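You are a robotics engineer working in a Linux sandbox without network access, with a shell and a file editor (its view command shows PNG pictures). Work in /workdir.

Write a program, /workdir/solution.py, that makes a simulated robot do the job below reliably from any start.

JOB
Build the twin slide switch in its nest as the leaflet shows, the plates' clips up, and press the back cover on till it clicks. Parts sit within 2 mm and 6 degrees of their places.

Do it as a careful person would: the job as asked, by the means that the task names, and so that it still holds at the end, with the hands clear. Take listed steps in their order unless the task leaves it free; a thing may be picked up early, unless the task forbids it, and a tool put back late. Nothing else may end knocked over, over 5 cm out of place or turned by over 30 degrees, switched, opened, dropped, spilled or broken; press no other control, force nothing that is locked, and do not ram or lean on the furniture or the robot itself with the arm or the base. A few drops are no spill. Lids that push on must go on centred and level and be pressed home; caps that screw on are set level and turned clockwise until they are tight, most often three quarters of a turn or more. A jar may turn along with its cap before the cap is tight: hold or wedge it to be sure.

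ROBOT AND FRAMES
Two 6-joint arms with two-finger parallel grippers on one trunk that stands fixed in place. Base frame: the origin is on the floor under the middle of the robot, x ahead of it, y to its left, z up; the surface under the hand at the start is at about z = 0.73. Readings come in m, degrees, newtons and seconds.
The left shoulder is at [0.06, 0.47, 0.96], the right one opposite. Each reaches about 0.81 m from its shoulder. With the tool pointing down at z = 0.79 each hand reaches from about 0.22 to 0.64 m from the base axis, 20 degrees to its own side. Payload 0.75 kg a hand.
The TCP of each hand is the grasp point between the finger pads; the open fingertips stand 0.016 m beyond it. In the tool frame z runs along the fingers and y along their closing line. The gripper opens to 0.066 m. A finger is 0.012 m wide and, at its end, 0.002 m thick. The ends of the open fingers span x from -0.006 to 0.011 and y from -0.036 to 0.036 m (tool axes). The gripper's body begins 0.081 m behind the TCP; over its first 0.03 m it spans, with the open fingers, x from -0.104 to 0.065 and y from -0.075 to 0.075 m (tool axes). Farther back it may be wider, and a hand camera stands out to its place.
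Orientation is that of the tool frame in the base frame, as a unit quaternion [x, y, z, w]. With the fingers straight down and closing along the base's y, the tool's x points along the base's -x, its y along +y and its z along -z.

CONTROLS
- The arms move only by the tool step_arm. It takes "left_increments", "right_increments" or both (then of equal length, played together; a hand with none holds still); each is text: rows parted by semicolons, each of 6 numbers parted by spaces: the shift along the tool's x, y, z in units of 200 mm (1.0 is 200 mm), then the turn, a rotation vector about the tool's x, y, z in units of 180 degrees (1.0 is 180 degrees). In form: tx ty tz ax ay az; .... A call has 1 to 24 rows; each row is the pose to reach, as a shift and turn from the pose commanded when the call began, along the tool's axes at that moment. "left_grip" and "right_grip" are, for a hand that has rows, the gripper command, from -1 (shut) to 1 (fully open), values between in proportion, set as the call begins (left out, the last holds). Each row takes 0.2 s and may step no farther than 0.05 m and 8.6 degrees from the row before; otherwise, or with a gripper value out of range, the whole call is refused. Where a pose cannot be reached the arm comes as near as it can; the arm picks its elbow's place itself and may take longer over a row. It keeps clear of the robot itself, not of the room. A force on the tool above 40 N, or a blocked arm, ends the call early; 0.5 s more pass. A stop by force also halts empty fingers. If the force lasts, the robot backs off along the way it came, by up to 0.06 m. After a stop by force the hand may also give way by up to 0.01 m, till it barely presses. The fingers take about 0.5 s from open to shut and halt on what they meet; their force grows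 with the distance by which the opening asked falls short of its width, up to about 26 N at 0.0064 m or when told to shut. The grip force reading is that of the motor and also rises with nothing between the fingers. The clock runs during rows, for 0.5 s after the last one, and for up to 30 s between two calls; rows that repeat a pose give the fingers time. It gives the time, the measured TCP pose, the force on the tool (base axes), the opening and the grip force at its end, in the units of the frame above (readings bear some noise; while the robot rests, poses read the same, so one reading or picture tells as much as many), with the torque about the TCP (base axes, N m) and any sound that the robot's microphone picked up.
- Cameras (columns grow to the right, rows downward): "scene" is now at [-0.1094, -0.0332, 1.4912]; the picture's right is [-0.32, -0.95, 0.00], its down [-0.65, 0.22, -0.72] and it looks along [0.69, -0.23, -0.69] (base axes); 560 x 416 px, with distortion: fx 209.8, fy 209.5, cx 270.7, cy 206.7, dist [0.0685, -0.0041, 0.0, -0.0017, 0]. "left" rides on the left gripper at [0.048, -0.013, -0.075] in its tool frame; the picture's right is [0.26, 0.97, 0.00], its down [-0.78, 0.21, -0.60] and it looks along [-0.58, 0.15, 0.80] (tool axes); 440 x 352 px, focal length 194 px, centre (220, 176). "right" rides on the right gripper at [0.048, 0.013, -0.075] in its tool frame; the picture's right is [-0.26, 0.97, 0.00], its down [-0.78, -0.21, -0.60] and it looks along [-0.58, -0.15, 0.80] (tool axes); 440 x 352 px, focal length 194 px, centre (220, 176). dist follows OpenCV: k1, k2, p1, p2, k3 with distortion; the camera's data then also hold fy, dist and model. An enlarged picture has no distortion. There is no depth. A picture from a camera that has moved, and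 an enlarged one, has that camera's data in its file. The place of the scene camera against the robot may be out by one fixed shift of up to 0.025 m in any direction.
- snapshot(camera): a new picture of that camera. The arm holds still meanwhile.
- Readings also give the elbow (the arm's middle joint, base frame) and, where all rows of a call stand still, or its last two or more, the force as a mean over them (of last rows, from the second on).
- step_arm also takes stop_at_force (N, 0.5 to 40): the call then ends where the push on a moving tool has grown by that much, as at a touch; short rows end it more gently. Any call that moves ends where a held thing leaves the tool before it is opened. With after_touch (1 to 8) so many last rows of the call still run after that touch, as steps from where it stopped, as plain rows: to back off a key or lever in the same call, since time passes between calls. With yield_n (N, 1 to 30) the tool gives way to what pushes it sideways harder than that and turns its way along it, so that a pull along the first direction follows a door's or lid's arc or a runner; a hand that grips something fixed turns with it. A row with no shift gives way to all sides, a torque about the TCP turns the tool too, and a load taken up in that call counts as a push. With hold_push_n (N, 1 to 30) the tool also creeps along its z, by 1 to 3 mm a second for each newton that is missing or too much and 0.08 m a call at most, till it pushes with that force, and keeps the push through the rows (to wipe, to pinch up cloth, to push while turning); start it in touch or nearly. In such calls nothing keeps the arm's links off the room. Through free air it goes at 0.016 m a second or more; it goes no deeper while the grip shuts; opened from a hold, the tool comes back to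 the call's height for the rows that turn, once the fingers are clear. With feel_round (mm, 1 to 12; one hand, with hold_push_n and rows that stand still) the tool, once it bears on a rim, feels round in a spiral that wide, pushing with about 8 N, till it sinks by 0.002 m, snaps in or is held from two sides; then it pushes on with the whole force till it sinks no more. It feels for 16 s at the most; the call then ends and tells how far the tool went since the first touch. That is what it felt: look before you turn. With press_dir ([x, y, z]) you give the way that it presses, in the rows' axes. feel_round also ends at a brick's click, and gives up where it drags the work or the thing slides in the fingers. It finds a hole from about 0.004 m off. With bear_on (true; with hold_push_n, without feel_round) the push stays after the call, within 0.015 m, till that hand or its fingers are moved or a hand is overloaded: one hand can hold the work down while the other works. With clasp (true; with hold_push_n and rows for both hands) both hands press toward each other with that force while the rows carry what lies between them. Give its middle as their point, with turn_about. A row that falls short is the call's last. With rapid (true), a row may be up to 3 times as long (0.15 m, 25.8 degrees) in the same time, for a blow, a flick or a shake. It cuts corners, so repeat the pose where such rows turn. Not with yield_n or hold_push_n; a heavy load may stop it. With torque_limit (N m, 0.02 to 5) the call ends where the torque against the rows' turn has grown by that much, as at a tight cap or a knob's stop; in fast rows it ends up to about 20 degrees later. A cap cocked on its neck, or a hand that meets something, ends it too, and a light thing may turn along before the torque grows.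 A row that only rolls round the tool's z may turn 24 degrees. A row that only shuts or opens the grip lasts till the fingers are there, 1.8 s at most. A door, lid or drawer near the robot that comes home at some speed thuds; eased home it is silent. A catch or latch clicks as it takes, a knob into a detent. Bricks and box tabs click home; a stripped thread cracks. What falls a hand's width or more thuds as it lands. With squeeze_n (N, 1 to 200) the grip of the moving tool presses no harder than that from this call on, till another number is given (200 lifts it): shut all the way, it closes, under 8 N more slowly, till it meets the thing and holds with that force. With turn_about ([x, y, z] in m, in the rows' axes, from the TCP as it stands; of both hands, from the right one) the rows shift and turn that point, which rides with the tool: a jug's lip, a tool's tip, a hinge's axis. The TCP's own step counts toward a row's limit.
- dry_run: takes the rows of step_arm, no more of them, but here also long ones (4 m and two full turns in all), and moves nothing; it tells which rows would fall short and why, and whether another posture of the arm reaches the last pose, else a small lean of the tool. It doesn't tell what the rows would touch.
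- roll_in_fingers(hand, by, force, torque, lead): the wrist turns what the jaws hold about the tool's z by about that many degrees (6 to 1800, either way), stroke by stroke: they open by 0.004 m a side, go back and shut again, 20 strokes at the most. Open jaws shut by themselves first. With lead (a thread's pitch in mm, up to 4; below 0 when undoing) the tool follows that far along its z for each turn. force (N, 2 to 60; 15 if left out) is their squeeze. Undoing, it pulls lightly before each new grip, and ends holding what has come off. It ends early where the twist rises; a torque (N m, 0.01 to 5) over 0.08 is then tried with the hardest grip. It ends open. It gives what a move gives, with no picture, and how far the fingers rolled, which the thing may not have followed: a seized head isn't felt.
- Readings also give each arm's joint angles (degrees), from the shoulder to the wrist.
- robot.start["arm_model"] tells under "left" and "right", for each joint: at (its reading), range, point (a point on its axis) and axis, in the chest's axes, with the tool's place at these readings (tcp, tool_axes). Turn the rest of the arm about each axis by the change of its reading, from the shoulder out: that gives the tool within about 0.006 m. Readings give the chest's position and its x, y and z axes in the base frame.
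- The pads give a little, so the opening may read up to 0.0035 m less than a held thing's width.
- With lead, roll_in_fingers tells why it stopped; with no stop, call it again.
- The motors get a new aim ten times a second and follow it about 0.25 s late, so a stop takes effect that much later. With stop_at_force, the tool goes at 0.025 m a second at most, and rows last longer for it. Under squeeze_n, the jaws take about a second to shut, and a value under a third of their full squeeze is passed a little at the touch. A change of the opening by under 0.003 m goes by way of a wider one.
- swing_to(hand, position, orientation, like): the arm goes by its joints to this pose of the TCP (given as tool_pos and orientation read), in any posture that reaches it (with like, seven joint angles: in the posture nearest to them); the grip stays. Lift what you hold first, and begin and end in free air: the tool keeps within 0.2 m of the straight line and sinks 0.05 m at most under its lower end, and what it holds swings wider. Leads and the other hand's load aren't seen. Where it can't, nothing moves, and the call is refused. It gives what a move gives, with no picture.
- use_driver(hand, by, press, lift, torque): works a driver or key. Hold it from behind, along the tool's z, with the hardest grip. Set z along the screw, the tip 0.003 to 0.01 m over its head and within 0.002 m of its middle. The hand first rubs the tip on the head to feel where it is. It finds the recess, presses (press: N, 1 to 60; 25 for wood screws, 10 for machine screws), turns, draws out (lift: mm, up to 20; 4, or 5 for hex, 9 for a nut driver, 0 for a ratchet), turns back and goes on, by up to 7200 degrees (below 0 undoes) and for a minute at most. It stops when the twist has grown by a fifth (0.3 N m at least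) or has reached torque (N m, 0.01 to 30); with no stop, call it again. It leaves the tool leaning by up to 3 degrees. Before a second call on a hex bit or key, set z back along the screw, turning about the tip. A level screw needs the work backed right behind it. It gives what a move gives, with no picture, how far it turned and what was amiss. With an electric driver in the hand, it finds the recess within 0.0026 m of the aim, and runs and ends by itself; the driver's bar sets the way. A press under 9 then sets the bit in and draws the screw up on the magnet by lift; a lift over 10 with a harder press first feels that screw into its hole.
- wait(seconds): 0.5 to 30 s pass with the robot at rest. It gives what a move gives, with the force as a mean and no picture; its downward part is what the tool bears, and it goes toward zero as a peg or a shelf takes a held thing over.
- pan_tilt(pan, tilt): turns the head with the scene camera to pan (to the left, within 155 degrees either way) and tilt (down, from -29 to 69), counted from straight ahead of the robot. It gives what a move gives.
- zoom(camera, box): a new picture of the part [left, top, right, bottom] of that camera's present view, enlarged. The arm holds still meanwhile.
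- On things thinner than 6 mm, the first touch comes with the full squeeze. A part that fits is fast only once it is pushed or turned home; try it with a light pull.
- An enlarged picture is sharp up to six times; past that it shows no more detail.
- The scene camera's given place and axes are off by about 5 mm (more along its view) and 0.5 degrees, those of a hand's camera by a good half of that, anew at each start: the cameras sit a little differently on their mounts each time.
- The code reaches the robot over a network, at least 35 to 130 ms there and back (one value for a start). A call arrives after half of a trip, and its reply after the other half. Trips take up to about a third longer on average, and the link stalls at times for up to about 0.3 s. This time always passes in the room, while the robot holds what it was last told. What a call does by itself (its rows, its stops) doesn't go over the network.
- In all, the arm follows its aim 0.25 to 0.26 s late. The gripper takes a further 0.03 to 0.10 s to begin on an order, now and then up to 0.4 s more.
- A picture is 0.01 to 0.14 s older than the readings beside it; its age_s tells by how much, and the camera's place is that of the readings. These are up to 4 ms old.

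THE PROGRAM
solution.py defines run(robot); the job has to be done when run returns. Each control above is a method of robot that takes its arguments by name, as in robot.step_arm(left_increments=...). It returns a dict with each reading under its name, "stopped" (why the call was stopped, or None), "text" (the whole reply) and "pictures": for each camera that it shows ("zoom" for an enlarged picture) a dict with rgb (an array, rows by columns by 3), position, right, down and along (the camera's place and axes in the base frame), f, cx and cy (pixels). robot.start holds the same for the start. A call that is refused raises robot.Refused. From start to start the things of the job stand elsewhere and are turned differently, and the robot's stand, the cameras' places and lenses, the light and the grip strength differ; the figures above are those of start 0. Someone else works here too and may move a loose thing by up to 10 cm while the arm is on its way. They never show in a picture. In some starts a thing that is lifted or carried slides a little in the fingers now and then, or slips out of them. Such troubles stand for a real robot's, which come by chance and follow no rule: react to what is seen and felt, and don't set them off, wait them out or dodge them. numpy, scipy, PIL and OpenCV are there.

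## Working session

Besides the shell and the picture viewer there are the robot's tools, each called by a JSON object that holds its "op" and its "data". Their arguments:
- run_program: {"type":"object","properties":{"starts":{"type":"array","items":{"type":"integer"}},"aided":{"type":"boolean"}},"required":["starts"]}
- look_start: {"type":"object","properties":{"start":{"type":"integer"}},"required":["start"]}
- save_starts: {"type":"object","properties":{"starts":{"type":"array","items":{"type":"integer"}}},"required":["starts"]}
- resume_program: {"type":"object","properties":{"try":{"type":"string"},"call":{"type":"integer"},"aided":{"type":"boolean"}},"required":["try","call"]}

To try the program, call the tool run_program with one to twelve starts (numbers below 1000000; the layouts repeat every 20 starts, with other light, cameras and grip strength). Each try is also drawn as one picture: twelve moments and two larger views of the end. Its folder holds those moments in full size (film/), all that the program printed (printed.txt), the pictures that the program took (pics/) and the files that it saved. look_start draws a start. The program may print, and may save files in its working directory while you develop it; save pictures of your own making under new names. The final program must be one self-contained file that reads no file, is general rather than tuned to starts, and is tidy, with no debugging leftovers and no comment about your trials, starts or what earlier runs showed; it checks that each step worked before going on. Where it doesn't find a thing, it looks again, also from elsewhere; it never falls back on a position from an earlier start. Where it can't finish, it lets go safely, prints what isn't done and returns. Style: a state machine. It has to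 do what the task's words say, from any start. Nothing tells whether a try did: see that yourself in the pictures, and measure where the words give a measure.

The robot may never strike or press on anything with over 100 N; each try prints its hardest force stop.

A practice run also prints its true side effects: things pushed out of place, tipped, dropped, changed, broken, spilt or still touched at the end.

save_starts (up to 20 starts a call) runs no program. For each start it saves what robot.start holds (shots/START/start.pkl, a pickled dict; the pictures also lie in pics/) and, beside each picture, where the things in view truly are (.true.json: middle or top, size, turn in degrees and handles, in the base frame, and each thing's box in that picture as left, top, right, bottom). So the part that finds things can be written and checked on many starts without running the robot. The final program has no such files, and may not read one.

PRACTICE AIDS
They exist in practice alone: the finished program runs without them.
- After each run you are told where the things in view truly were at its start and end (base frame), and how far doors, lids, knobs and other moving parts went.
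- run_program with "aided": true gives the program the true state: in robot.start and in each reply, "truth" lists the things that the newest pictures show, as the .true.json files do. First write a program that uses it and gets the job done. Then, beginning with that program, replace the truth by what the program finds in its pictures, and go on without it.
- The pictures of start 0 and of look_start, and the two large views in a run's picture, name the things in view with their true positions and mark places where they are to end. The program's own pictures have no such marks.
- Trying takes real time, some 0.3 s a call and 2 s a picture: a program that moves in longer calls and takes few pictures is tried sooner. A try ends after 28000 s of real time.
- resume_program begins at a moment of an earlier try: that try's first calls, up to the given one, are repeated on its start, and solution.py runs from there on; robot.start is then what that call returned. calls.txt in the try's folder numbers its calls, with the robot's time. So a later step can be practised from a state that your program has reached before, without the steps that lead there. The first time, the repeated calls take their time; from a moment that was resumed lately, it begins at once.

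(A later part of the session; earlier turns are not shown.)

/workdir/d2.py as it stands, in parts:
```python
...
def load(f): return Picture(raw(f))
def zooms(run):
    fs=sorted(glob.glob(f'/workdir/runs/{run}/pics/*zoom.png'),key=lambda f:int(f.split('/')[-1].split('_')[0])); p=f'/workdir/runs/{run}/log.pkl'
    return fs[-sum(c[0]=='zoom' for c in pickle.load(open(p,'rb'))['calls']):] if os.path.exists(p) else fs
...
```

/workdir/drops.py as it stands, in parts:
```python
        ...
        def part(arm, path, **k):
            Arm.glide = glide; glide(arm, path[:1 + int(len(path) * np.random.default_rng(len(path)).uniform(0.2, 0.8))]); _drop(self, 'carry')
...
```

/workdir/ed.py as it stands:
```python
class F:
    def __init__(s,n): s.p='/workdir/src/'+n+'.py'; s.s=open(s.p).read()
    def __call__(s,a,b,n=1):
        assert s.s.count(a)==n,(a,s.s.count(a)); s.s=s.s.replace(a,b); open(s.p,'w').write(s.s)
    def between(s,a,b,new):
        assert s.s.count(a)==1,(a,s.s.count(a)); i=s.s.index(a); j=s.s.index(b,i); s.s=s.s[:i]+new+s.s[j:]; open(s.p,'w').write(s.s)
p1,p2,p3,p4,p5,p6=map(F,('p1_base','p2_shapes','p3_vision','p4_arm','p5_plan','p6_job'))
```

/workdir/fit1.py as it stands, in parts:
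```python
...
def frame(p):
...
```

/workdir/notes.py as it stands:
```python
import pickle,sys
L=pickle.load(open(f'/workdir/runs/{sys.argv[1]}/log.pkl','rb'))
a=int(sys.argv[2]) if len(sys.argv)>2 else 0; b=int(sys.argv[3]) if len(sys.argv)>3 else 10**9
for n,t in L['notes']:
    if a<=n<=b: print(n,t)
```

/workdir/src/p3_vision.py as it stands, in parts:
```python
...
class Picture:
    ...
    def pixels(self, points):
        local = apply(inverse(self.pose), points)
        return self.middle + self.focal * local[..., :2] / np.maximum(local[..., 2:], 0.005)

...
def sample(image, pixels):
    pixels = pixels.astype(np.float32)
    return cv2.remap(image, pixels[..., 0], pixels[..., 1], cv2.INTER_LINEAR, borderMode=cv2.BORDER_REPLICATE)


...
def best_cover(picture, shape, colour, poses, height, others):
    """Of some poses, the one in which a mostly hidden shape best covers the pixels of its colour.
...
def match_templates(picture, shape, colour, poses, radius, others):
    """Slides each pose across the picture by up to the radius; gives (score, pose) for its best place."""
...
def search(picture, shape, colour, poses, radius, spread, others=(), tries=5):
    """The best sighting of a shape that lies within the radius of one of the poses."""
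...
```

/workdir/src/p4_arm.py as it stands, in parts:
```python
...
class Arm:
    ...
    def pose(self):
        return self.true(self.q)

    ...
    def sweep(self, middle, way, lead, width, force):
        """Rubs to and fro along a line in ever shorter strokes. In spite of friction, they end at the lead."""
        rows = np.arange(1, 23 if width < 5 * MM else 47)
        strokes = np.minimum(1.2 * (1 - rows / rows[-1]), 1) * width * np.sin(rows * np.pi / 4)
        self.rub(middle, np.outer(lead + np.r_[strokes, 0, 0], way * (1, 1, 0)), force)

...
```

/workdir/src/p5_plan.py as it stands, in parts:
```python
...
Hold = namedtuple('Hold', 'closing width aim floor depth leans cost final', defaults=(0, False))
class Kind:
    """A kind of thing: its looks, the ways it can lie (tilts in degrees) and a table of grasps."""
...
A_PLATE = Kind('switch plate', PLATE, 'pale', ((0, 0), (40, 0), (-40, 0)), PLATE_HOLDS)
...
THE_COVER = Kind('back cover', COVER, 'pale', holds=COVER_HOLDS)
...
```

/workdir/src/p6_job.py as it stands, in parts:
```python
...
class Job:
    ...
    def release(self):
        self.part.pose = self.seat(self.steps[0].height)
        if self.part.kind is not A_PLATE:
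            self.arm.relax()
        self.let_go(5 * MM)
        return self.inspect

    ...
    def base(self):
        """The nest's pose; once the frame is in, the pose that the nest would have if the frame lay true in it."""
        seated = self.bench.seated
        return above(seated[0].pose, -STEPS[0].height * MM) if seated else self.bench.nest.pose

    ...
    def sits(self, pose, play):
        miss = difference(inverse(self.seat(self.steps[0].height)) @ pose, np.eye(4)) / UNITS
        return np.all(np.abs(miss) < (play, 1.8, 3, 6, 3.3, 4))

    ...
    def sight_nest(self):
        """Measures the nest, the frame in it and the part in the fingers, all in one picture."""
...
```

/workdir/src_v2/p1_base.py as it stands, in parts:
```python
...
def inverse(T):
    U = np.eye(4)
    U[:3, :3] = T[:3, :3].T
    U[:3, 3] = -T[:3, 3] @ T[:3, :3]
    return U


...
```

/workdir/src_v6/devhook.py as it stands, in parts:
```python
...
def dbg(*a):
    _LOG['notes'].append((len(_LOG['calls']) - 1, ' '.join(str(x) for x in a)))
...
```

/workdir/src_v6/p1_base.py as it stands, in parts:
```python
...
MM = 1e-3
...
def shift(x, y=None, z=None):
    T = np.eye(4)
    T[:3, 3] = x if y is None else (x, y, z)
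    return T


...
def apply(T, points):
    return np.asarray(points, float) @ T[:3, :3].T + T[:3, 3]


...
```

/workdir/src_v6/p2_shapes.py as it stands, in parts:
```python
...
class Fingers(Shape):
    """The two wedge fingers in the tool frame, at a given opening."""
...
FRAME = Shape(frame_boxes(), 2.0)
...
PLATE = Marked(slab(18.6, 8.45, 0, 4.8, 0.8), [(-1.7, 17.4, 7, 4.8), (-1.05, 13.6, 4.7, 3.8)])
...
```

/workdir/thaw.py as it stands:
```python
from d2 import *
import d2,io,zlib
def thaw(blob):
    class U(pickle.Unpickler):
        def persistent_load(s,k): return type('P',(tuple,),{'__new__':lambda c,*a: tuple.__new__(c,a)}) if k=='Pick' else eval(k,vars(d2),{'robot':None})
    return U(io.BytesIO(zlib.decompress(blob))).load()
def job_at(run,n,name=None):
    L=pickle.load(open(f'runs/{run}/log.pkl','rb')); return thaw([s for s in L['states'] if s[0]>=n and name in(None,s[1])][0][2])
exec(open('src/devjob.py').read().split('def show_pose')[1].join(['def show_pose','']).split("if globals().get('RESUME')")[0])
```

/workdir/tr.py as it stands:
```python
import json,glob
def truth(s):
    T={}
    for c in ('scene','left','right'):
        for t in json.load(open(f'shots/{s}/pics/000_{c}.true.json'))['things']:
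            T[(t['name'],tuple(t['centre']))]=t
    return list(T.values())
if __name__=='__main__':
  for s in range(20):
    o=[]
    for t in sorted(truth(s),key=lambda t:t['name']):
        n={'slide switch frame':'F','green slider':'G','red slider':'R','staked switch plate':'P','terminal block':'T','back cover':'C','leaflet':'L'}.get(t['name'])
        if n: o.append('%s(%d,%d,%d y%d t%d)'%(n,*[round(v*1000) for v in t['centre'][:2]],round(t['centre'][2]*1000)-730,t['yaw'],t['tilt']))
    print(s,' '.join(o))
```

```bash
cd /workdir && export OMP_NUM_THREADS=1 OPENBLAS_NUM_THREADS=1; cat > t_lip3.py <<'E'
import d2
from thaw import *
R=[]
for run in sys.argv[1:]:
    L=pickle.load(open(f'runs/{run}/log.pkl','rb')); Zs=dict(zip([n for n,c in enumerate(L['calls']) if c[0]=='zoom'],zooms(run))); o=run[:3]+run[9:]
    for tag in [n for n,t in L['notes'] if 'SEATED switch' in t]:
        pic=load(Zs[tag]); r=[r for r in L['fits'] if r['tag']==tag and r['shape']=='PLATE'][-1]; pic.pose=r['cam']
        oth=[(Fingers(n[1]) if isinstance(n,tuple) else vars(d2)[n],T) for n,T in r['others']]
        fr=[T for s,T in oth if s is FRAME][0]; far=apply(inverse(fr),r['pose'][:3,3])[1]>0
        g=np.dstack([*np.mgrid[-23:23.1:.25,-6:6.1:1],np.full((185,13),2.3)]); P=apply(r['pose'],g*MM)
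        c=np.log(sample(pic.smooth,pic.pixels(P)).mean(1)+8); t=(c[:,0]-c[:,1])*(1 if far else -1); t-=np.median(t)
        a,b=t[:24].max(),t[-24:].max()
        R.append((min(a,b)/max(a,b),o,'r' if far else 'g',tag,a,b))
for r in sorted(R)[:14]: print('%.2f %s %s %d %.2f %.2f'%r)
print(min(max(r[4:]) for r in R))
E
python3 t_lip3.py $(cd runs; ls -d 028_* 029_* 030_* 031_* 032_* 033_*)
```

```text
0.06 03333008 r 216 1.02 0.06
0.07 02932 r 238 0.08 1.20
0.17 03115516 r 205 0.19 1.13
0.32 03222303 g 259 0.18 0.56
0.48 02939 g 296 0.59 0.28
0.49 02932 g 316 0.65 0.32
0.49 03224513 g 418 0.51 0.25
0.55 0308078 g 315 0.59 0.32
0.55 02932 g 297 0.63 0.35
0.55 02812 g 260 0.50 0.28
0.57 03323406 g 300 0.69 0.39
0.58 02812 r 201 1.22 0.70
0.59 0302041 g 349 0.61 0.36
0.60 03225618 g 272 0.45 0.27
0.3148446
```

```bash
cd /workdir && export OMP_NUM_THREADS=1 OPENBLAS_NUM_THREADS=1; cp -r src src_v7; cat > a_.py <<'E'
from ed import *
p3.between('def best_cover(','def match_templates(','''def lone_lip(picture, plate, colour):
    """A slider's lips show at both ends of a plate that lies between them: then 0. Else the end (-1, 1) where one does."""
    spots = np.dstack([*np.mgrid[-23:23.1:0.25, -6:7], np.full((185, 13), 2.3)]) * MM
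    red, green, _ = np.log(sample(picture.smooth, picture.pixels(apply(plate, spots))).mean(1) + 8).T
    tint = red - green if colour == 'red' else green - red
    ends = np.array([tint[:24].max(), tint[-24:].max()]) - np.median(tint)
    dbg('    lips', ends)  #DBG
    return np.sign(ends[1] - ends[0]) if ends.min() < 0.25 * ends.max() else 0


''')
p6("self.oriented, self.slider_offset = False, 0.0","self.oriented, self.on_lip, self.slider_offset = False, False, 0.0")
p6("""        if part.kind is self.steps[0].kind is A_PLATE and self.sits(part.pose, 5):
            return self.centre
""","""        if part.kind is self.steps[0].kind is A_PLATE and self.sits(part.pose, 5):
            return self.centre if self.on_lip else self.engage
""")
p6("return self.centre if step.kind is A_PLATE else self.release","return self.engage if step.kind is A_PLATE else self.release")
p6.between("    def centre(self):","    def release(self):",'''    def engage(self):
        """Sweeps a plate widely along its channel, so that it drops between the lips of its slider and takes that along.
        As this may shift the frame, the frame is measured anew."""
        step, self.slider_offset, self.lead = self.steps[0], 0.0, 0.0
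        for attempt in range(3):
            seat = self.seat(step.release + min(self.standing, 1))
            self.arm.sweep(seat @ self.grasp, seat[:3, 0], self.lead, 7.5 * MM, 1.5 + attempt)
            dbg('  CENTRE wide %.1f at %.1f' % (self.along(self.held) / MM, self.standing))  #DBG
            if abs(self.along(self.held)) < 1.3 * MM and self.standing < 2:
                break
            self.lead -= 0.6 * self.along(self.held)
        self.sight_nest()
        return self.align if self.standing > step.margin else self.centre

    def centre(self):
        """Brings a plate to where its slider should be, in gentle strokes."""
        seat, lead = self.seat(self.steps[0].release + self.standing), 0.0
        for attempt in range(8):
            off = self.along(self.held) - self.slider_offset
            dbg('  CENTRE off %.1f at %.1f' % (off / MM, self.standing))  #DBG
            if abs(off) < (0.3 + 0.04 * attempt) * MM:
                break
            lead -= 0.5 * np.clip(off, -1.5 * MM, 1.5 * MM)
            self.arm.sweep(seat @ self.grasp, seat[:3, 0], lead, 3.2 * MM, 0.6)
        return self.release

''')
p6("step, self.slider_offset, self.lead = self.steps[0], 0.0, 0.0","step, self.slider_offset, lead = self.steps[0], 0.0, 0.0")
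p6("self.lead","lead",2)
p6("""        part.pose = found.pose
        # A cover can only have come down that far around the frame.
        if kind is not THE_COVER and (found.quality < 0.4 or not self.sits(found.pose, step.play + 0.2 * self.faults)):
""","""        part.pose = found.pose
        if kind is A_PLATE and found.quality >= 0.4:
            self.note_slider(picture)
        # A cover can only have come down that far around the frame.
        if kind is not THE_COVER and (found.quality < 0.4 or self.on_lip or not self.sits(found.pose, step.play + 0.2 * self.faults)):
""")
p6("self.slider_offset = apply(inverse(self.base), bench.seated[-2].centre)[0] if step.kind is A_PLATE else 0.0","self.slider_offset = self.along(bench.seated[-2].pose) if step.kind is A_PLATE else 0.0")
p6('''    def seats(self, height):''','''    def along(self, pose):
        """How far along the channels a part lies from their middle."""
        return apply(inverse(self.base), pose[:3, 3])[0]

    def note_slider(self, picture):
        """Maps the slider under the plate: it lies with the plate or, if that rides on a lip, at the end of its travel."""
        slider = self.bench.seated[-2]
        end = lone_lip(picture, self.part.pose, slider.kind.colour) if self.faults < 4 else 0
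        place = end * TRAVEL if end else self.along(self.part.pose)
        slider.pose = shift(self.base[:3, 0] * (place - self.along(slider.pose))) @ slider.pose
        self.on_lip, self.slider_offset = bool(end), 0.0

    def seats(self, height):''')
p6("""        self.tries = 0
        if part.kind is self.steps[0].kind is A_PLATE""","""        self.tries = 0
        if part.kind is self.steps[0].kind is A_PLATE""")
p5("SLIDER_TILTS = ","TRAVEL = 3.1 * MM  # of a slider, to either side\nSLIDER_TILTS = ")
p5("27.6, 0.7, 4.5, 0.9, 0.15)","27.6, 0.7, 4.5, 0.8, 0.15)")
E
python3 a_.py; cat drops.py; python3 brief.py 033_start34002 | cut -c1-250
```

```text
# ---- practice harness: lets the held part fall once in some steps
_SPARE = [[0.4042, 0.2776, 1.0398], [0.3359, 0.1131, 1.0446]]
_plan = {}
def _drop(job, phase):
    if not _plan:
        p = job.robot.start['left_tool_pos']; g = np.random.default_rng(int(abs(p[0] * 1e4 + p[1] * 1e7 + p[2] * 1e9)))
        _plan['-'] = None
        if min(norm(np.subtract(p, s)) for s in _SPARE) > 0.002:
            _plan.update({n: g.choice(['lift', 'carry', 'carry', 'hover', 'low']) for n in g.choice(np.arange(1, 9), 4, replace=False)})
    if _plan.get(len(job.steps)) == phase:
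        del _plan[len(job.steps)]
        dbg('TROUBLE DROP', phase, np.round(job.held[:3, 3] / MM)); job.arm.jaws(job.pick.width + 8 * MM); job.arm.jaws(0)
        raise Trouble('dropped')
_carry, _align, _insert = Job.carry, Job.align, Job.insert
def carry(self):
    _drop(self, 'lift')
    if _plan.get(len(self.steps)) == 'carry':
        glide = Arm.glide
        def part(arm, path, **k):
            Arm.glide = glide; glide(arm, path[:1 + int(len(path) * np.random.default_rng(len(path)).uniform(0.2, 0.8))]); _drop(self, 'carry')
        Arm.glide = part
    return _carry(self)
def align(self):
    _drop(self, 'hover'); return _align(self)
def insert(self):
    _drop(self, 'low'); return _insert(self)
Job.carry, Job.align, Job.insert = carry, align, insert
033_start34002 
6:su 36sco
36:ch(frame 2.9 L 15) 36app(q0.78) 42gri 53a F0.3 70{q0.70 -0.3 -0.7 0.1 -0.0 0.1 -0.2}
70:ch(red 1.5 L 25) 70app(q0.87) 74gri 78app(q0.07)
84:ch(red 1.5 L 25) 84app(q0.90) 87gri 97!DROP lift [464. 190. 785.]! 99!dropped! 99rec
103:ch(red 1.5 L 25) 103app(q0.88) 106gri 118a F-4.8 137{q0.84 0.0 -0.2 0.0 0.0 -0.0 0.1}
137:ch(green 2.4 L 30) 137app(q0.83) 141gri 153a F-4.7 172{q0.82 1.5 -0.5 -0.0 -0.0 -0.0 -0.0}
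172:ch(plate 6.1 R 5) 172app(q0.80) 178gri 190set b-1.8
199:ch(plate 2.1 L 20) 199app(q0.88) 205gri 216a 216!DROP hover [508. 18. 786.]! 218!dropped! 218rec
222:ch(plate 63.1 L 20) 222app(q0.64) 225gri w-0.7@-0.5 o-0.3@-0.7 240{q0.82 -1.0 0.0 -0.0 -0.0 -0.0 0.1}
240:ch(plate 3.4 L 20) 240app(q0.63) 243gri 250!the fingers missed the switch plate! 250rec
254:ch(plate 5.0 L 20) 254app(q0.61) 258app(q0.61) 262gri 269!the fingers missed the switch plate! 269rec
273:ch(plate 5.1 L 20) 273app(q0.57) 277app(q0.61) 281app(q0.59) 285gri w0.0@-0.7 o0.7@-0.5 o0.1@-0.4 301{q0.77 -0.6 0.1 0.0 0.0 -0.0 -0.1}
301:ch(plate 7.0 R 5) 301app(q0.85) 307gri 317!DROP lift [480. -119. 793.]! 319!dropped! 319rec
323:ch(plate 7.0 R 5) 323app(q0.85) 326app(q0.85) 329gri 341set b-0.5
350:ch(plate 0.9 L 10) 350app(q0.89) 356gri 367a F0.1 w0.3@-0.8 o0.4@-0.6 o-0.5@-0.3 o0.3@-0.6 390{q0.84 0.6 0.3 -0.0 -0.0 -0.0 -0.3}
390:ch(terminal 1.4 L 25) 390app(q0.89) 393gri 404a 412!DROP low [508. 17. 769.]! 414!dropped! 414rec 418a 420<-5 -0 5 -0 1 -0> F1.2 434{q0.78 -0.5 -0.2 0.0 -0.0 -0.0 0.2}
434:ch(terminal 1.7 R 25) 434app(q0.84) 440gri 452a F0.1 469{q0.65 0.2 -0.3 0.0 0.0 -0.0 -0.1}
469:ch(cover 7.4 R 0) 469app(q0.82) 473gri 485set b-0.8
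494:ch(cover 3.4 L 15) 494app(q0.94) 500gri 511a F0.0 527!HEARD snap! 531{q0.82 0.2 0.3 -0.4 -0.0 0.0 0.1} 531pre P4:-0.2 P8:-0.5 P12:-0.9 547che 547fin
```

```bash
cd /workdir && python3 notes.py 033_start34002 222 301 | cut -c1-220 | grep -v "bias\|learn \|fixture"
```

```text
222 CHOOSE t=400
222   part switch plate pick cost 63.1 left lean 20 (on part 20) width 17 open 29 q [ -40.   62.   44.  -19.   60. -125.]
222 APPROACH t=400
225   located q 0.64 [507.5  17.7 759.6] yaw -88 tilt 0 options -0.27/0.00 -0.08/0.00 -0.27/0.00 -0.20/0.00 -0.27/0.00 -0.12/0.00 0.01/0.28 0.08/0.28 0.19/0.46 0.64/0.64 0.44/0.51 0.59/0.59 0.44/0.51 0.45/0.45 0.40/0.47
225   pick cost 2.9 left lean 25 (on part 25) width 17 open 29 q [ -38.   59.   52.  -25.   54. -120.]
225 GRIP t=404
228     near 0.88 far 0.92 apart 0.17 [ 0.2   0.19  1.34 -1.13 -0.96  0.03]
228   low look q 0.88 [ 0.1   0.37  0.36 -0.02  0.02 -0.22]
230   lower_to miss [-0.08  0.47  1.17  0.07  0.15 -0.06] q [ -38.   59.   51.  -25.   54. -120.] travel [-0.25  2.54 -1.2   0.78 -0.85 -0.6 ]
232   gap 15.0 of 16.9
232 LIFT t=418
232 CENTRE t=418
234   CENTRE wide -0.7 at -0.5
236     near 0.82 far 0.86 apart 0.08 [ 0.09 -0.06 -0.26  0.01 -2.25  0.09]
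236   in hand q 0.82 moved [-0.08 -0.02 -0.    0.01 -0.01 -0.01] gap 15.0
236   frame q 0.70 [-0.25 -0.46 15.8  -0.   -0.   -0.09]
236   CENTRE off -0.3 at -0.7
236 RELEASE t=430
238 INSPECT t=434
240   frame q 0.63 [ 0.28 -0.41 15.8  -0.    0.   -0.05]
240     near 0.82 far 0.85 apart 0.08 [-0.   -0.07 -0.22  3.01  0.5  -0.02]
240   SEATED switch plate q 0.82 [-1.02  0.02 -0.   -0.   -0.    0.06]
240 CHOOSE t=436
240   part switch plate pick cost 3.4 left lean 20 (on part 20) width 17 open 29 q [ -39.   62.   45.  -19.   60. -125.]
240 APPROACH t=436
243   located q 0.63 [507.4  18.3 759.7] yaw -89 tilt 0 options 0.58/0.65 -0.08/0.00 -0.27/0.00 -0.20/0.00 -0.27/0.00 0.13/0.25 0.08/0.35 0.08/0.28 0.19/0.46 0.63/0.63 0.46/0.53 0.60/0.60 0.43/0.50 0.47/0.47 0.39/0.46
243   pick cost 2.9 left lean 25 (on part 25) width 17 open 29 q [ -38.   59.   52.  -25.   54. -120.]
243 GRIP t=441
246     near 0.86 far 0.95 apart 0.20 [ 0.2   0.23  1.57  0.21 -0.73 -0.09]
246   low look q 0.86 [ 0.21  0.48  0.46 -0.02 -0.01 -0.26]
248   lower_to miss [-0.5   0.34  0.38 -0.01  0.08 -0.11] q [ -38.   59.   52.  -25.   54. -119.] travel [-0.25  2.55 -1.2   0.78 -0.84 -0.6 ]
250   gap 19.599999999999998 of 16.9
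250 TROUBLE the fingers missed the switch plate
250 RECOVER t=457
254 CHOOSE t=463
254   part switch plate pick cost 5.0 left lean 20 (on part 20) width 17 open 29 q [-40.  63.  43. -19.  61.  54.]
254 APPROACH t=463
258   located q 0.61 [507.8  17.3 759.6] yaw -89 tilt 0 options 0.55/0.62 -0.08/0.00 -0.27/0.00 -0.20/0.00 -0.27/0.00 0.07/0.17 0.01/0.28 -0.03/0.17 0.21/0.48 0.61/0.61 0.30/0.41 0.57/0.57 0.34/0.41 0.39/0.39 0.34/0.41
258   pick cost 4.2 left lean 25 (on part 25) width 17 open 29 q [ -38.   60.   51.  -25.   54. -119.]
258 APPROACH t=472
262   located q 0.61 [507.5  18.7 759.6] yaw -89 tilt 0 options 0.54/0.62 -0.08/0.00 -0.27/0.00 -0.20/0.00 -0.27/0.00 0.13/0.24 0.02/0.29 0.06/0.26 0.18/0.45 0.61/0.61 0.40/0.47 0.57/0.57 0.43/0.50 0.43/0.43 0.26/0.45
262   pick cost 7.9 left lean 15 (on part 15) width 17 open 29 q [ -41.   66.   36.  -14.   67. -130.]
262 GRIP t=489
265     near 0.91 far 0.93 apart 0.05 [ 0.04 -0.03  0.36 -1.57  0.53  0.13]
265   low look q 0.91 [-0.23  0.05  0.29 -0.08  0.   -0.03]
267   lower_to miss [ 0.23 -0.06  1.89 -0.16 -0.37 -0.15] q [ -41.   65.   37.  -14.   67. -129.] travel [-0.25  2.64 -1.4   0.8  -0.75 -0.6 ]
269   gap 19.599999999999998 of 16.9
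269 TROUBLE the fingers missed the switch plate
269 RECOVER t=505
273 CHOOSE t=510
273   part switch plate pick cost 5.1 left lean 20 (on part 20) width 17 open 29 q [-40.  63.  43. -19.  61.  54.]
273 APPROACH t=510
277   located q 0.57 [507.7  17.6 759.6] yaw -89 tilt 0 options 0.51/0.58 -0.08/0.00 -0.27/0.00 -0.20/0.00 -0.27/0.00 0.05/0.15 0.00/0.27 -0.05/0.15 0.18/0.45 0.57/0.57 0.26/0.39 0.54/0.54 0.33/0.40 0.44/0.44 0.34/0.41
277   pick cost 4.2 left lean 25 (on part 25) width 17 open 29 q [ -38.   59.   51.  -25.   54. -120.]
277 APPROACH t=520
281   located q 0.61 [507.3  19.  759.6] yaw -88 tilt 0 options 0.54/0.61 -0.07/0.00 -0.27/0.00 -0.20/0.00 -0.27/0.00 0.14/0.24 0.04/0.31 0.06/0.26 0.20/0.47 0.60/0.61 0.39/0.46 0.58/0.58 0.41/0.48 0.41/0.41 0.39/0.46
281   pick cost 11.1 left lean 20 (on part 20) width 17 open 29 q [-40.  63.  43. -19.  61.  54.]
281 APPROACH t=537
285   located q 0.59 [507.7  17.8 759.6] yaw -88 tilt 0 options 0.52/0.59 -0.07/0.00 -0.27/0.00 -0.20/0.00 -0.27/0.00 0.04/0.15 -0.04/0.23 -0.05/0.15 0.16/0.43 0.59/0.59 0.26/0.41 0.54/0.54 0.34/0.41 0.43/0.43 0.35/0.42
285   pick cost 5.4 left lean 20 (on part 20) width 17 open 29 q [-40.  63.  42. -19.  61.  53.]
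285 GRIP t=553
288     near 0.84 far 0.86 apart 0.07 [-0.1   0.44  0.45 -0.37 -0.86  0.19]
288   low look q 0.84 [-0.08 -0.06  0.49 -0.16 -0.03 -0.44]
290   lower_to miss [-0.2   0.57  0.61  0.02 -0.02 -0.16] q [-40.  63.  43. -19.  61.  54.] travel [-0.25  2.53 -1.2   0.8  -0.86 -0.6 ]
292   gap 15.8 of 16.9
292 LIFT t=568
292 CENTRE t=568
294   CENTRE wide 0.0 at -0.7
296     near 0.55 far 0.77 apart 0.44 [-0.02  0.11 -0.88  0.06 -1.31  0.08]
296   in hand q 0.55 moved [-0.09  0.01 -0.03 -0.   -0.   -0.01] gap 15.8
296   frame q 0.61 [-0.32 -0.71 15.8  -0.   -0.    0.06]
296   CENTRE off 0.7 at -0.5
297   CENTRE off 0.1 at -0.4
297 RELEASE t=586
299 INSPECT t=590
301   frame q 0.68 [-0.22 -0.65 15.8  -0.   -0.   -0.01]
301     near 0.77 far 0.80 apart 0.22 [-0.1   0.47  0.82 -1.98  0.05  0.37]
301   SEATED switch plate q 0.77 [-0.59  0.08  0.    0.   -0.01 -0.12]
301 CHOOSE t=591
301   part switch plate pick cost 7.0 right lean 5 (on part 35) width 37 open 49 q [  38.   57.   56.    4.   71. -133.]
301 APPROACH t=591
```

```bash
cd /workdir && export OMP_NUM_THREADS=1 OPENBLAS_NUM_THREADS=1; cat > a_.py <<'E'
from d2 import *
def free(kind):
    for g,l in zip(kind.grasps[::2],np.arange(-35,36,5)):
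        b=np.linspace(0,30,300)*MM
        P=np.r_[np.c_[-1.8*MM-.367*b,0*b,16*MM-b],np.c_[8*MM+.198*b,0*b,16*MM-b]]
        P=apply(g,P)/MM; P=P[P[:,2]<8.8]
        print('%d:[%.1f %.1f]'%(l,-12.3-P[:,0].min(),12.3-P[:,0].max()),end=' ')
    print()
free(A_PLATE)
for z in (7,8,8.8,10):
    free(Kind('p',PLATE,'pale',holds=(Hold(Y,16.9,(0,0,z),.3,12,(-35,35)),)))
E
python3 a_.py; for r in 033_start33008 031_start15516 029_start32 032_start22303 033_start30010 031_start14412 031_start18805; do python3 brief.py $r | grep "(plate" | cut -c1-200; done; python3 - <<'E'
import pickle,glob,re
for r in ['033_start33008','031_start15516','029_start32','032_start22303','033_start30010','031_start14412','031_start18805','031_start12207','031_start13311','032_start20100','033_start23406']:
    N=pickle.load(open(f'/workdir/runs/{r}/log.pkl','rb'))['notes']; o=r
    for k,(n,t) in enumerate(N):
        if t.startswith('  pick'): p=t
        if 'CENTRE wide' in t: o+=' | '+re.search(r'on part \d+',p).group(0)+t[13:]
    print(o)
E
```

```text
-35:[-7.3 -2.9] -30:[-7.0 -1.1] -25:[-6.9 0.4] -20:[-6.8 1.4] -15:[-6.8 2.4] -10:[-6.7 3.2] -5:[-6.3 3.8] 0:[-5.7 4.3] 5:[-5.3 5.0] 10:[-4.8 5.7] 15:[-4.2 6.2] 20:[-3.5 6.8] 25:[-2.7 6.9] 30:[-1.7 7.0] 35:[-0.4 7.3] 
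-35:[-5.6 -1.2] -30:[-5.6 0.3] -25:[-5.7 1.5] -20:[-5.9 2.4] -15:[-6.1 3.1] -10:[-6.3 3.6] -5:[-6.0 4.0] 0:[-5.7 4.3] 5:[-5.5 4.8] 10:[-5.2 5.2] 15:[-4.9 5.6] 20:[-4.4 5.9] 25:[-3.9 5.7] 30:[-3.1 5.6] 35:[-2.2 5.6] 
-35:[-4.9 -0.5] -30:[-5.0 0.9] -25:[-5.2 2.0] -20:[-5.5 2.7] -15:[-5.8 3.3] -10:[-6.1 3.8] -5:[-6.0 4.1] 0:[-5.7 4.3] 5:[-5.6 4.7] 10:[-5.4 5.1] 15:[-5.1 5.3] 20:[-4.7 5.5] 25:[-4.3 5.2] 30:[-3.7 5.0] 35:[-2.9 4.9] 
-35:[-4.3 0.1] -30:[-4.6 1.4] -25:[-4.9 2.4] -20:[-5.2 3.0] -15:[-5.6 3.5] -10:[-6.0 3.9] -5:[-5.9 4.2] 0:[-5.7 4.3] 5:[-5.7 4.6] 10:[-5.5 4.9] 15:[-5.4 5.1] 20:[-5.0 5.2] 25:[-4.7 4.9] 30:[-4.1 4.6] 35:[-3.4 4.3] 
-35:[-3.5 0.9] -30:[-3.9 2.1] -25:[-4.3 2.9] -20:[-4.8 3.4] -15:[-5.3 3.9] -10:[-5.8 4.1] -5:[-5.8 4.3] 0:[-5.7 4.3] 5:[-5.8 4.5] 10:[-5.7 4.7] 15:[-5.7 4.8] 20:[-5.5 4.8] 25:[-5.3 4.3] 30:[-4.8 3.9] 35:[-4.3 3.5] 
177:ch(plate 2.4 L 20) 177app(q0.89) 180gri 191a F2.7 w2.8@2.9 o3.2@2.8 o0.7@2.7 o-0.8@3.1 o-0.3@3.0 216{q0.73 -0.1 0.2 0.1 0.0 -0.0 -1.1}
216:ch(plate 5.6 L 30) 216app(q0.87) 219gri 229!DROP lift [517. -5. 797.]! 231!dropped! 231rec
235:ch(plate 5.6 L 30) 235app(q0.27)
241:ch(plate 8.4 L 30) 241app(q0.60) 245gri 251!HIGH [1.07 -1.11 6.56 -0.16 -0.49 0.13! 252app(q0.68) 255gri 259!it found no way there; nothing moved! 259rec
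272:ch(plate 27.4 L 31) 272app(q0.58) 276gri 282!HIGH [2.32 -1.32 5.8 -0.56 -0.45 -0.]! 283app(q0.68) 286gri 292!HIGH [1.67 -1.25 6.23 -0.29 -0.32 0.21! 293app(q0.68) 296gri 302!HIGH [2. -1.17 6.08 -0
166:ch(plate 0.7 R 10) 166app(q0.81) 169gri 180a F2.9 w-0.7@1.0 o-1.4@0.9 o-0.6@0.9 o-0.0@1.2 205{q0.73 0.7 -0.0 -0.0 0.0 0.0 0.3}
205:ch(plate 5.5 R 15) 205app(q0.82) 209gri 221set b0.3
232:ch(plate 0.1 R 0) 232app(q0.82) 236gri 247a F0.9 w0.3@1.1 o0.2@0.9 270{q0.83 -0.0 -0.2 0.1 0.0 0.0 0.0}
171:ch(plate 4.5 R 20) 171app(q0.85) 177gri 188a F3.0 w-2.8@2.6 o-2.3@2.4 o0.4@2.8 o1.2@2.7 o-1.2@2.6 o0.9@2.7 o0.6@2.8 o0.0@2.8 216{q0.71 -0.9 -0.2 0.1 0.0 0.0 -0.4}
216:ch(plate 8.2 R 30) 216app(q0.83) 219app(q0.81) 222gri 233a F1.2 w-0.0@1.2 o-0.4@1.3 o0.4@1.3 o-1.0@1.0 o0.1@1.0 259{q0.73 -0.1 0.1 0.0 0.0 0.0 -0.6}
217:ch(plate 6.6 R 0) 217app(q0.89) 223gri 234set b2.4
244:ch(plate 2.6 L 25) 244app(q0.86) 250gri 261a F3.8 w1.4@2.7 o2.0@2.8 o0.3@3.1 284{q0.76 -0.8 -0.8 0.1 0.0 0.0 0.0}
284:ch(plate 2.2 R 25) 284app(q0.91) 290gri 300!DROP lift [523. -120. 800.]! 302!dropped! 302rec
306:ch(plate 2.2 R 25) 306app(q0.90) 309gri 320set b3.1
330:ch(plate 1.0 L 15) 330app(q0.89) 336gri 347a F0.7 w0.7@0.4 o0.9@0.4 o0.8@0.5 o-0.6@0.4 o0.2@0.5 373{q0.84 0.4 0.2 0.1 0.0 -0.0 0.2}
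164:ch(plate 7.2 R 10) 164app(q0.90) 167app(q0.93) 170gri 181a F1.9 w-0.5@1.5 o-0.5@1.5 o0.7@2.1 o-0.2@1.8 206{q0.85 -0.6 -0.4 0.1 -0.0 0.0 0.1}
206:ch(plate 6.1 R 30) 206app(q0.84) 210gri 223set b0.7
233:ch(plate 0.1 R 0) 233app(q0.82) 237gri 248a F3.1 w0.5@2.7 o0.5@2.7 o-0.4@2.7 o0.1@2.7 272{q0.88 0.5 0.4 0.1 -0.0 -0.0 0.1}
190:ch(plate 6.7 R 10) 190app(q0.86) 196gri 207set b1.1
217:ch(plate 2.4 L 25) 217app(q0.80) 223gri 234a F0.9 w0.1@0.3 o-0.0@0.2 257{q0.77 -0.4 -0.8 0.1 0.0 0.0 -0.2}
257:ch(plate 2.3 R 25) 257app(q0.86) 263gri 274a F2.4 w-0.9@2.4 o-1.7@2.4 o-0.5@2.4 o-0.3@2.6 299{q0.84 0.6 0.2 -0.0 -0.0 -0.0 0.1}
033_start33008 | on part 20 2.8 at 2.9
031_start15516 | on part 10 -0.7 at 1.0 | on part 0 0.3 at 1.1
029_start32
032_start22303 | on part 20 -2.8 at 2.6 | on part 10 -0.0 at 1.2
033_start30010 | on part 25 1.4 at 2.7 | on part 15 0.7 at 0.4
031_start14412 | on part 10 -0.5 at 1.5 | on part 0 0.5 at 2.7
031_start18805 | on part 25 0.1 at 0.3 | on part 25 -0.9 at 2.4
031_start12207 | on part 30 0.8 at -0.0 | on part 5 -1.5 at 0.1
031_start13311 | on part 10 1.5 at 0.2 | on part 0 0.4 at -0.4
032_start20100 | on part 30 -1.3 at 1.9 | on part 10 0.2 at -0.8
033_start23406 | on part 15 0.6 at 0.2 | on part 5 -1.8 at -0.1 | on part 5 0.6 at 1.0Traceback (most recent call last):
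  File "/workdir/brief.py", line 18, in <module>
    elif t.startswith(' CENTRE'): o+=' '+t.split()[1][0]+t.split()[2]+'@'+t.split()[4]
                                                                          ~~~~~~~~~^^^
IndexError: list index out of range
```

```bash
cd /workdir && export OMP_NUM_THREADS=1 OPENBLAS_NUM_THREADS=1; cat > a_.py <<'E'
from ed import *
p5("PLATE_HOLDS = (Hold(Y, 16.9, (0, 0, 4.5), 0.3, 4.2, (-35, 35), final=True),","PLATE_HOLDS = (Hold(Y, 16.9, (0, 0, 10.5), 0.3, 12, (-20, 35), final=True),\n               Hold(Y, 16.9, (0, 0, 11.5), 0.3, 12, (-35, -25), 1, final=True),")
E
python3 a_.py
cat brief.py dr.py; python3 dr.py $(cd runs; ls -d 033_*)
```

```text
import pickle,sys,re
L=pickle.load(open(f'/workdir/runs/{sys.argv[1]}/log.pkl','rb'))
a=int(sys.argv[2]) if len(sys.argv)>2 else 0; b=int(sys.argv[3]) if len(sys.argv)>3 else 10**9
o=''
def nums(t): return [float(v) for v in t.split('[')[1].split(']')[0].split()]
for n,t in L['notes']:
    if not a<=n<=b: continue
    t=re.sub(r' +',' ',t).replace('[ ','[').replace(' ]',']')
    if re.match(r'[A-Z_]+ t=',t):
        s=t.split()[0].lower()
        if s in('choose','survey'): o+='\n%d:%s'%(n,s[:2])
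        elif s in('align','insert'): o+=' %d%s'%(n,s[0]) if s=='align' else ''
        elif s in('lift','release','centre','carry','inspect','prepare','orient'): pass
        else: o+=' %d%s'%(n,s[:3])
    elif t.startswith(' part'): o+='(%s %s)'%(t.split(' pick')[0][6:].replace('switch ','').replace(' slider','').replace(' block','').replace('back ',''),' '.join(t.split('cost ')[1].split()[:4]).replace(' lean','').replace('left','L').replace('right','R'))
    elif t.startswith(' FELT bench'): o+=' b'+t.split()[-1]
    elif t.startswith(' FELT'): o+=' %s%.1f'%({'round':'~','again':'=','sweep':'~~'}.get(t.split()[1],'F'),nums(t)[2])
    elif t.startswith(' CENTRE'): o+=' '+t.split()[1][0]+t.split()[2]+'@'+t.split()[4]
    elif t.startswith(' SEATED'): o+=' %d{q%s %s}'%(n,t.split(' q ')[1].split()[0],' '.join('%.1f'%v for v in nums(t)))
    elif t.startswith(' PRESS'): o+=' P%s:%.1f'%(t.split()[1],nums(t)[2])
    elif t.startswith(('TROUBLE',' HEARD',' HIGH')): o+=' %d!%s!'%(n,t.strip().replace('TROUBLE ','')[:38])
    elif t.startswith(' located'): o+='(q'+t.split()[2]+')'
    elif t.startswith(' in hand') and max(map(abs,nums(t)))>2.5: o+=' %d<%s>'%(n,' '.join('%.0f'%v for v in nums(t)))
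print(sys.argv[1],o)
# what became of dropped parts
import pickle,sys,numpy as np
for r in sys.argv[1:]:
    L=pickle.load(open(f'runs/{r}/log.pkl','rb')); part=''; o=r[4:]
    for n,t in L['notes']:
        if t.startswith('  part '): part=t.split(' pick')[0][7:]
        if 'DROP' in t:
            p=np.array(t.split('[')[1].split(']')[0].split(),float)
            c=[x for x in L['calls'][n+6][2].get('truth',[]) if part.replace('back ','') in x['name']] or [x for c in L['calls'][n+6:n+30] for x in c[2].get('truth',[]) if part.replace('back ','') in x['name']]
            x=min(c,key=lambda x:np.linalg.norm(np.array(x['centre'][:2])*1e3-p[:2])) if c else None
            o+=f"\n   {n} {part} {t.split()[2]} {p.astype(int).tolist()} -> "+(f"{np.round(np.array(x['centre'])*1e3).astype(int).tolist()} yaw {x['yaw']} tilt {x['tilt']}" if x else '?')
    print(o)
start21201
start23406
start30010
   116 green slider carry [469, 81, 813] -> [494, 114, 737] yaw -74.0 tilt 74
   300 switch plate lift [523, -120, 800] -> [518, -105, 746] yaw -89.0 tilt 0
   429 terminal block low [476, 4, 770] -> [472, 19, 804] yaw 90.0 tilt 0
   561 back cover lift [565, -297, 789] -> [561, -281, 742] yaw -71.0 tilt 0
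start31014
   52 frame carry [547, 92, 839] -> [591, 129, 741] yaw -167.0 tilt 180
start32003
   51 frame carry [503, 137, 797] -> [491, 127, 749] yaw -142.0 tilt 17
start33008
   86 red slider lift [476, 266, 786] -> [475, 268, 742] yaw -11.0 tilt 0
   138 green slider lift [612, 418, 786] -> [611, 422, 742] yaw 148.0 tilt 0
   229 switch plate lift [517, -5, 797] -> [557, 3, 737] yaw -136.0 tilt 14
start34002
   97 red slider lift [464, 190, 785] -> [466, 191, 742] yaw -11.0 tilt 0
   216 switch plate hover [508, 18, 786] -> [507, 20, 760] yaw -90.0 tilt 0
   317 switch plate lift [480, -119, 793] -> [497, -116, 738] yaw -56.0 tilt 0
   412 terminal block low [508, 17, 769] -> [506, 23, 790] yaw 90.0 tilt 0
start35007
   85 frame carry [485, 212, 864] -> [484, 215, 740] yaw -36.0 tilt 0
   139 red slider carry [452, 103, 810] -> [436, 148, 738] yaw 128.0 tilt 80
```

```bash
cd /workdir && export OMP_NUM_THREADS=1 OPENBLAS_NUM_THREADS=1; python3 notes.py 033_start33008 231 296 | cut -c1-200 | grep -v "bias\|learn \|fixture\|candidate"; python3 notes.py 033_start32003 51 100 | cut -c1-200 | grep -v "bias\|learn \|fixture\|candidate";  python3 notes.py 033_start35007 139 190 | cut -c1-200 | grep -v "bias\|learn \|fixture\|candidate"; cat multi.py big.py
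```

```text
231 TROUBLE dropped
231 RECOVER t=392
235 CHOOSE t=398
235   part switch plate pick cost 5.6 left lean 30 (on part 30) width 17 open 29 q [ -41.   62.   52.  -24.   45. -128.]
235 APPROACH t=398
238   located q 0.27 [543.2 -10.2 746.4] yaw 38 tilt 0 options 0.01/0.08 -0.20/0.00 -0.05/0.22 0.20/0.20 0.17/0.24 0.27/0.27 0.18/0.26
241   review bac[ 502 -140  743] ter[393 107 739] ter[569 164 739] swi[557   1 743] | dropped ter[394 107 739] ter[570 165 738] bac[ 502 -138  743]
241 CHOOSE t=409
241   part switch plate pick cost 8.4 left lean 30 (on part 10) width 37 open 49 q [-43.  65.  45.   0.  40.   2.]
241 APPROACH t=409
245   located q 0.60 [562.2  -3.7 732.3] yaw -129 tilt 0 options 0.24/0.31 0.40/0.60 0.14/0.41
245   pick cost 28.7 left lean 31 (on part 30) width 37 open 49 q [-42.  68.  41.  -7.  42.   5.]
245 GRIP t=420
248     near 0.56 far 0.75 apart 0.53 [-2.06  1.9   2.57 -0.36  7.09 -3.11]
248   low look q 0.56 [ 1.21 -1.58 -0.03 -0.1   0.06  2.52]
250   lower_to miss [ 0.86 -0.49  5.96 -0.14 -0.47  0.14] q [-42.  68.  40.  -5.  41.   0.] travel [-0.25  2.86 -1.8   1.22 -0.81 -0.66]
251   HIGH [ 1.07 -1.11  6.56 -0.16 -0.49  0.13]
252 APPROACH t=431
255   located q 0.68 [562.   -4.  731.8] yaw -128 tilt 2 options 0.41/0.68 0.39/0.59 0.15/0.42
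255   pick cost 29.9 left lean 34 (on part 35) width 37 open 49 q [-42.  66.  47.  -9.  35.   5.]
255 GRIP t=434
258     near 0.62 far 0.80 apart 2.70 [-0.63  0.62  3.39  9.23 17.05 -4.41]
258   low look q 0.80 [ 1.52 -1.32  3.63  9.57 16.8  -0.75]
259 REFUSED swing_to it found no way there; nothing moved
259 TROUBLE it found no way there; nothing moved
259 RECOVER t=443
262 SURVEY t=447
272   found nes[489 117 739] rac[494  -8 737] hol[495 348 738] fra[489 118 756] red[507 119 748] gre[471 119 748] swi[507 118 760] bac[ 502 -138  743] ter[570 163 739] ter[395 108 739] swi[560   1 732
272 SCOUT t=457
272 CHOOSE t=457
272   part switch plate pick cost 27.4 left lean 31 (on part 30) width 37 open 49 q [-42.  67.  44.  -8.  40.   6.]
272 APPROACH t=457
276   located q 0.58 [561.7  -4.  732.4] yaw -129 tilt 0 options 0.29/0.56 0.38/0.58 0.14/0.41
276   pick cost 28.2 left lean 31 (on part 30) width 37 open 49 q [-42.  68.  41.  -7.  41.   4.]
276 GRIP t=475
279     near 0.56 far 0.71 apart 0.56 [-2.55  2.01  3.14 -0.75  7.73 -4.01]
279   low look q 0.56 [ 1.55 -0.86 -0.03 -0.08  0.03  1.89]
281   lower_to miss [ 1.31 -0.44  5.9  -0.48 -0.15 -0.06] q [-42.  68.  40.  -6.  41.   2.] travel [-0.25  2.86 -1.8   1.21 -0.81 -0.65]
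282   HIGH [ 2.32 -1.32  5.8  -0.56 -0.45 -0.  ]
283 APPROACH t=486
286   located q 0.68 [562.2  -3.9 731.9] yaw -129 tilt 2 options 0.41/0.68 0.40/0.60 0.16/0.43
286   pick cost 29.5 left lean 34 (on part 35) width 37 open 49 q [-42.  66.  47. -10.  35.   6.]
286 GRIP t=490
289     near 0.64 far 0.72 apart 0.56 [-2.5   2.52  2.92 -0.82  5.33 -4.1 ]
289   low look q 0.64 [ 2.12 -2.29  0.05 -0.17  0.03  3.2 ]
291   lower_to miss [ 1.37 -0.86  6.13 -0.26 -0.21  0.26] q [-42.  66.  46.  -6.  35.  -1.] travel [-0.25  2.86 -1.8   1.41 -0.72 -0.86]
292   HIGH [ 1.67 -1.25  6.23 -0.29 -0.32  0.21]
293 APPROACH t=502
296   located q 0.68 [562.2  -3.9 731.9] yaw -129 tilt 4 options 0.42/0.68 0.37/0.57 0.13/0.40
296   pick cost 29.6 left lean 33 (on part 35) width 37 open 43 q [-41.  67.  45. -11.  37.   7.]
296 GRIP t=505
51 TROUBLE DROP carry [503. 137. 797.]
53 TROUBLE dropped
53 RECOVER t=118
57 CHOOSE t=123
57   part frame pick cost 10.1 left lean 10 (on part 10) width 59 open 65 q [-44.  50.  72.  13.  57.  95.]
57 APPROACH t=123
60   located q 0.44 [507.4 120.5 742.7] yaw 38 tilt 2 options 0.34/0.44 0.30/0.30
63   review ter[424 -99 739] gre[521  60 738] | dropped ter[ 417 -101  739] gre[523  73 742]
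63 SURVEY t=134
75   found nes[504 -38 739] rac[ 507 -163  737] hol[512 194 738] swi[ 482 -156  746] swi[ 532 -169  746] bac[ 315 -174  743] ter[ 417 -101  739] ter[ 519 -327  739] red[608 138 742] gre[519  60 738]
75 SCOUT t=153
79   review swi[ 484 -157  746] swi[ 533 -171  746] | dropped swi[ 482 -156  746] swi[ 532 -169  746]
85   review red[607 142 742] | dropped red[608 138 742]
88   review bac[ 323 -171  743] ter[423 -96 739] swi[ 493 -152  746] swi[ 560 -171  738] | dropped swi[ 484 -157  746] swi[ 533 -171  746] bac[ 315 -174  743] ter[ 417 -101  739]
91   review gre[524  66 738] | dropped gre[519  60 738]
97   review ter[ 514 -318  739] | dropped ter[ 519 -327  739]
100   review ter[ 513 -315  739] | dropped ter[ 514 -318  739]
139 TROUBLE DROP carry [452. 103. 810.]
141 TROUBLE dropped
141 RECOVER t=377
145 CHOOSE t=382
145   part red slider pick cost 2.0 left lean 5 (on part 5) width 17 open 29 q [ -42.   46.   72.   -4.   59. -108.]
145 APPROACH t=382
148   located q 0.20 [441.9 125.4 754.2] yaw -56 tilt 90 options -0.11/0.12 -0.02/0.12 0.12/0.19 0.02/0.22 0.14/0.28 0.20/0.20 0.18/0.25 0.19/0.19 0.00/0.27 0.11/0.31 0.14/0.41
151   review red[439 144 738] gre[549 410 742] | dropped gre[556 419 742]
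151 SURVEY t=396
161   found nes[494 115 740] hol[501 348 738] fra[494 115 756] bac[296  51 743] red[439 143 738] gre[556 421 742]
161 SCOUT t=416
165   review | dropped
168   review bac[299  49 743] red[439 144 738] | dropped bac[296  51 743] red[439 143 738]
174   review | dropped
180   review gre[556 418 742] | dropped gre[556 421 742]
184   review ter[ 492 -244  739] | dropped
187   review | dropped
# python3 multi.py RUN@tag ... : overlays from several runs (best-quality fit of each shape)
from d2 import *
def sh(n): return Fingers(n[1]) if isinstance(n,tuple) else globals()[n]
ims=[]; W=int(os.environ.get('W',420)); G=float(os.environ.get('G',1.3))
for a in sys.argv[1:]:
    run,tag=a.split('@'); tag=int(tag); run=run if 'start' in run else run.replace('_','_start'); L=pickle.load(open(f'runs/{run}/log.pkl','rb'))
    Zs=dict(zip([n for n,c in enumerate(L['calls']) if c[0]=='zoom'],zooms(run)))
    pic=load(Zs[tag]); rs=[r for r in L['fits'] if r['tag']==tag]
    fits={str(r['shape']):r for r in (rs if os.environ.get('LAST') else sorted(rs,key=lambda r:r['q']))} if not os.environ.get('RAW') else {}
    im=(255*(pic.rgb/255.)**(1/G)).astype(np.uint8); s=W/im.shape[1]; im=cv2.resize(im,None,fx=s,fy=s,interpolation=cv2.INTER_CUBIC); txt=a[4:]
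    for k,r in enumerate(fits.values()):
        pic.pose=r['cam']; others=[(sh(n),T) for n,T in r['others']]
        P,E,w,_=edges_in_view(pic,sh(r['shape']),r['pose'],others)
        for p in pic.pixels(apply(r['pose'],P)):
            cv2.circle(im,tuple((((p+.5)*s-.5)*16).astype(int)),10,[(255,0,255),(255,0,0),(0,255,255),(255,255,0)][k%4],-1,cv2.LINE_AA,4)
        txt+=' %s%.2f'%(str(r['shape'])[:2],r['q'])
    cv2.putText(im,txt,(3,14),0,.45,(0,0,0),3); cv2.putText(im,txt,(3,14),0,.45,(255,255,255),1); ims.append(im)
if os.path.exists('/tmp/m.png'): os.remove('/tmp/m.png')
sheet(ims,min(len(ims),int(os.environ.get('C',1700//W))))
# python3 big.py RUN tag [tag..] : large overlay of the last fit of each shape
from d2 import *
run=sys.argv[1]; L=pickle.load(open(f'runs/{run}/log.pkl','rb'))
def sh(n): return Fingers(n[1]) if isinstance(n,tuple) else globals()[n]
Zs=dict(zip([n for n,c in enumerate(L['calls']) if c[0]=='zoom'],zooms(run)))
ims=[]; W=int(os.environ.get('W',800)); G=float(os.environ.get('G',1.3))
for tag in map(int,sys.argv[2:]):
    pic=load(Zs[tag]); fits={str(r['shape']):r for r in L['fits'] if r['tag']==tag} if not os.environ.get('RAW') else {}
    im=(255*(pic.rgb/255.)**(1/G)).astype(np.uint8); s=W/im.shape[1]; im=cv2.resize(im,None,fx=s,fy=s,interpolation=cv2.INTER_CUBIC); txt=str(tag)
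    for k,r in enumerate(fits.values()):
        pic.pose=r['cam']; others=[(sh(n),T) for n,T in r['others']]
        P,E,w,_=edges_in_view(pic,sh(r['shape']),r['pose'],others)
        for p in pic.pixels(apply(r['pose'],P)):
            cv2.circle(im,tuple((((p+.5)*s-.5)*16).astype(int)),12,[(255,0,255),(255,0,0),(0,255,255),(255,255,0)][k%4],-1,cv2.LINE_AA,4)
        txt+=' %s%.2f'%(str(r['shape'])[:2],r['q'])
    cv2.putText(im,txt,(3,14),0,.45,(0,0,0),3); cv2.putText(im,txt,(3,14),0,.45,(255,255,255),1); ims.append(im)
if os.path.exists('/tmp/m.png'): os.remove('/tmp/m.png')
sheet(ims,min(len(ims),int(os.environ.get('C',1700//W))))
```

```bash
cd /workdir && export OMP_NUM_THREADS=1 OPENBLAS_NUM_THREADS=1; W=500 C=3 LAST=1 python3 multi.py 033_33008@245 033_33008@248 033_33008@258 033_32003@60 033_35007@148 033_35007@168; python3 brief.py 033_start35007 187 | cut -c1-300 | head -20; cat t_loc.py
```

```text
033_start35007 
196:ch(red 63.0 L 45) 196app(q0.65) 202gri 208!HIGH [-0.48 -0.52 5.77 -0.27 -0.2 0.54! 209app(q0.80) 212gri 218!HIGH [-0.12 -0.12 6.43 -0.55 -0.44 0.5! 219app(q0.87) 222gri 228!HIGH [-0.35 -0.19 5.76 -0.48 -0.61 0.5! 229app(q0.63) 232gri 238!HIGH [0.12 -1.02 8.61 -0.65 -0.48 0.61! 239app(q0.88) 242g
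# replays Job.locate on recorded approach pictures and compares with the truth
from d2 import *
import d2,io,zlib
def thaw(blob):
    u=pickle.Unpickler(io.BytesIO(zlib.decompress(blob))); u.persistent_load=lambda k: eval(k,vars(d2),{'robot':None}); j=u.load(); j.bench.letdowns=[]; return j
def show_pose(*a): return ''
d2.show_pose=show_pose; notes=[]; d2.dbg=lambda *a: notes.append(a)
K=os.environ.get('K','')
for run in sys.argv[1:]:
    L=pickle.load(open(f'runs/{run}/log.pkl','rb')); C=L['calls']
    Zs=dict(zip([n for n,c in enumerate(C) if c[0]=='zoom'],zooms(run))); o=run
    for n,name,blob in L['states']:
        if name!='approach': continue
        J=thaw(blob)
        if K not in J.part.kind.name: continue
        tag=next((k for k in Zs if k>n),None); old=[t for k,t in L['notes'] if k==tag and 'located' in t]
        if not old: continue
        arm=J.arm=J.pick.arm; arm.note(C[tag-1][2])
        def look(points):
            p=load(Zs[tag]); p.pose=arm.pose@arm.camera; return p
        arm.look=look; t0=time.time(); ok=J.locate(); q=float(notes[-1][0].split()[-1]); T=J.part.pose; c=J.part.centre
        off=np.r_[J.bench.nest.centre[0]-.49,0,0]
        tr=[t for t in C[tag][2].get('truth',[]) if J.part.kind.name.split()[-1] in t['name'] and J.part.kind.name.split()[0] in t['name']]
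        o+=' | %d %s q%.2f(%s)'%(tag,J.part.kind.name[:3],q,old[0].split()[2][1:])
        if tr and ok:
            t=min(tr,key=lambda t:norm(t['centre']-c+off)); e=(c-off-t['centre'])/MM; per=360 if J.part.kind is A_PLATE else 180
            o+=' z%+.1f t%.0f/%d y%.0f'%(e[2],np.arccos(min(1,T[2,2]))/DEG,t['tilt'],(np.arctan2(T[1,0],T[0,0])/DEG-t['yaw']+per/2)%per-per/2)+(' xy%s'%e[:2].round() if norm(e[:2])>9 else '')
        if tag>450: break
    print(o,flush=True)
```

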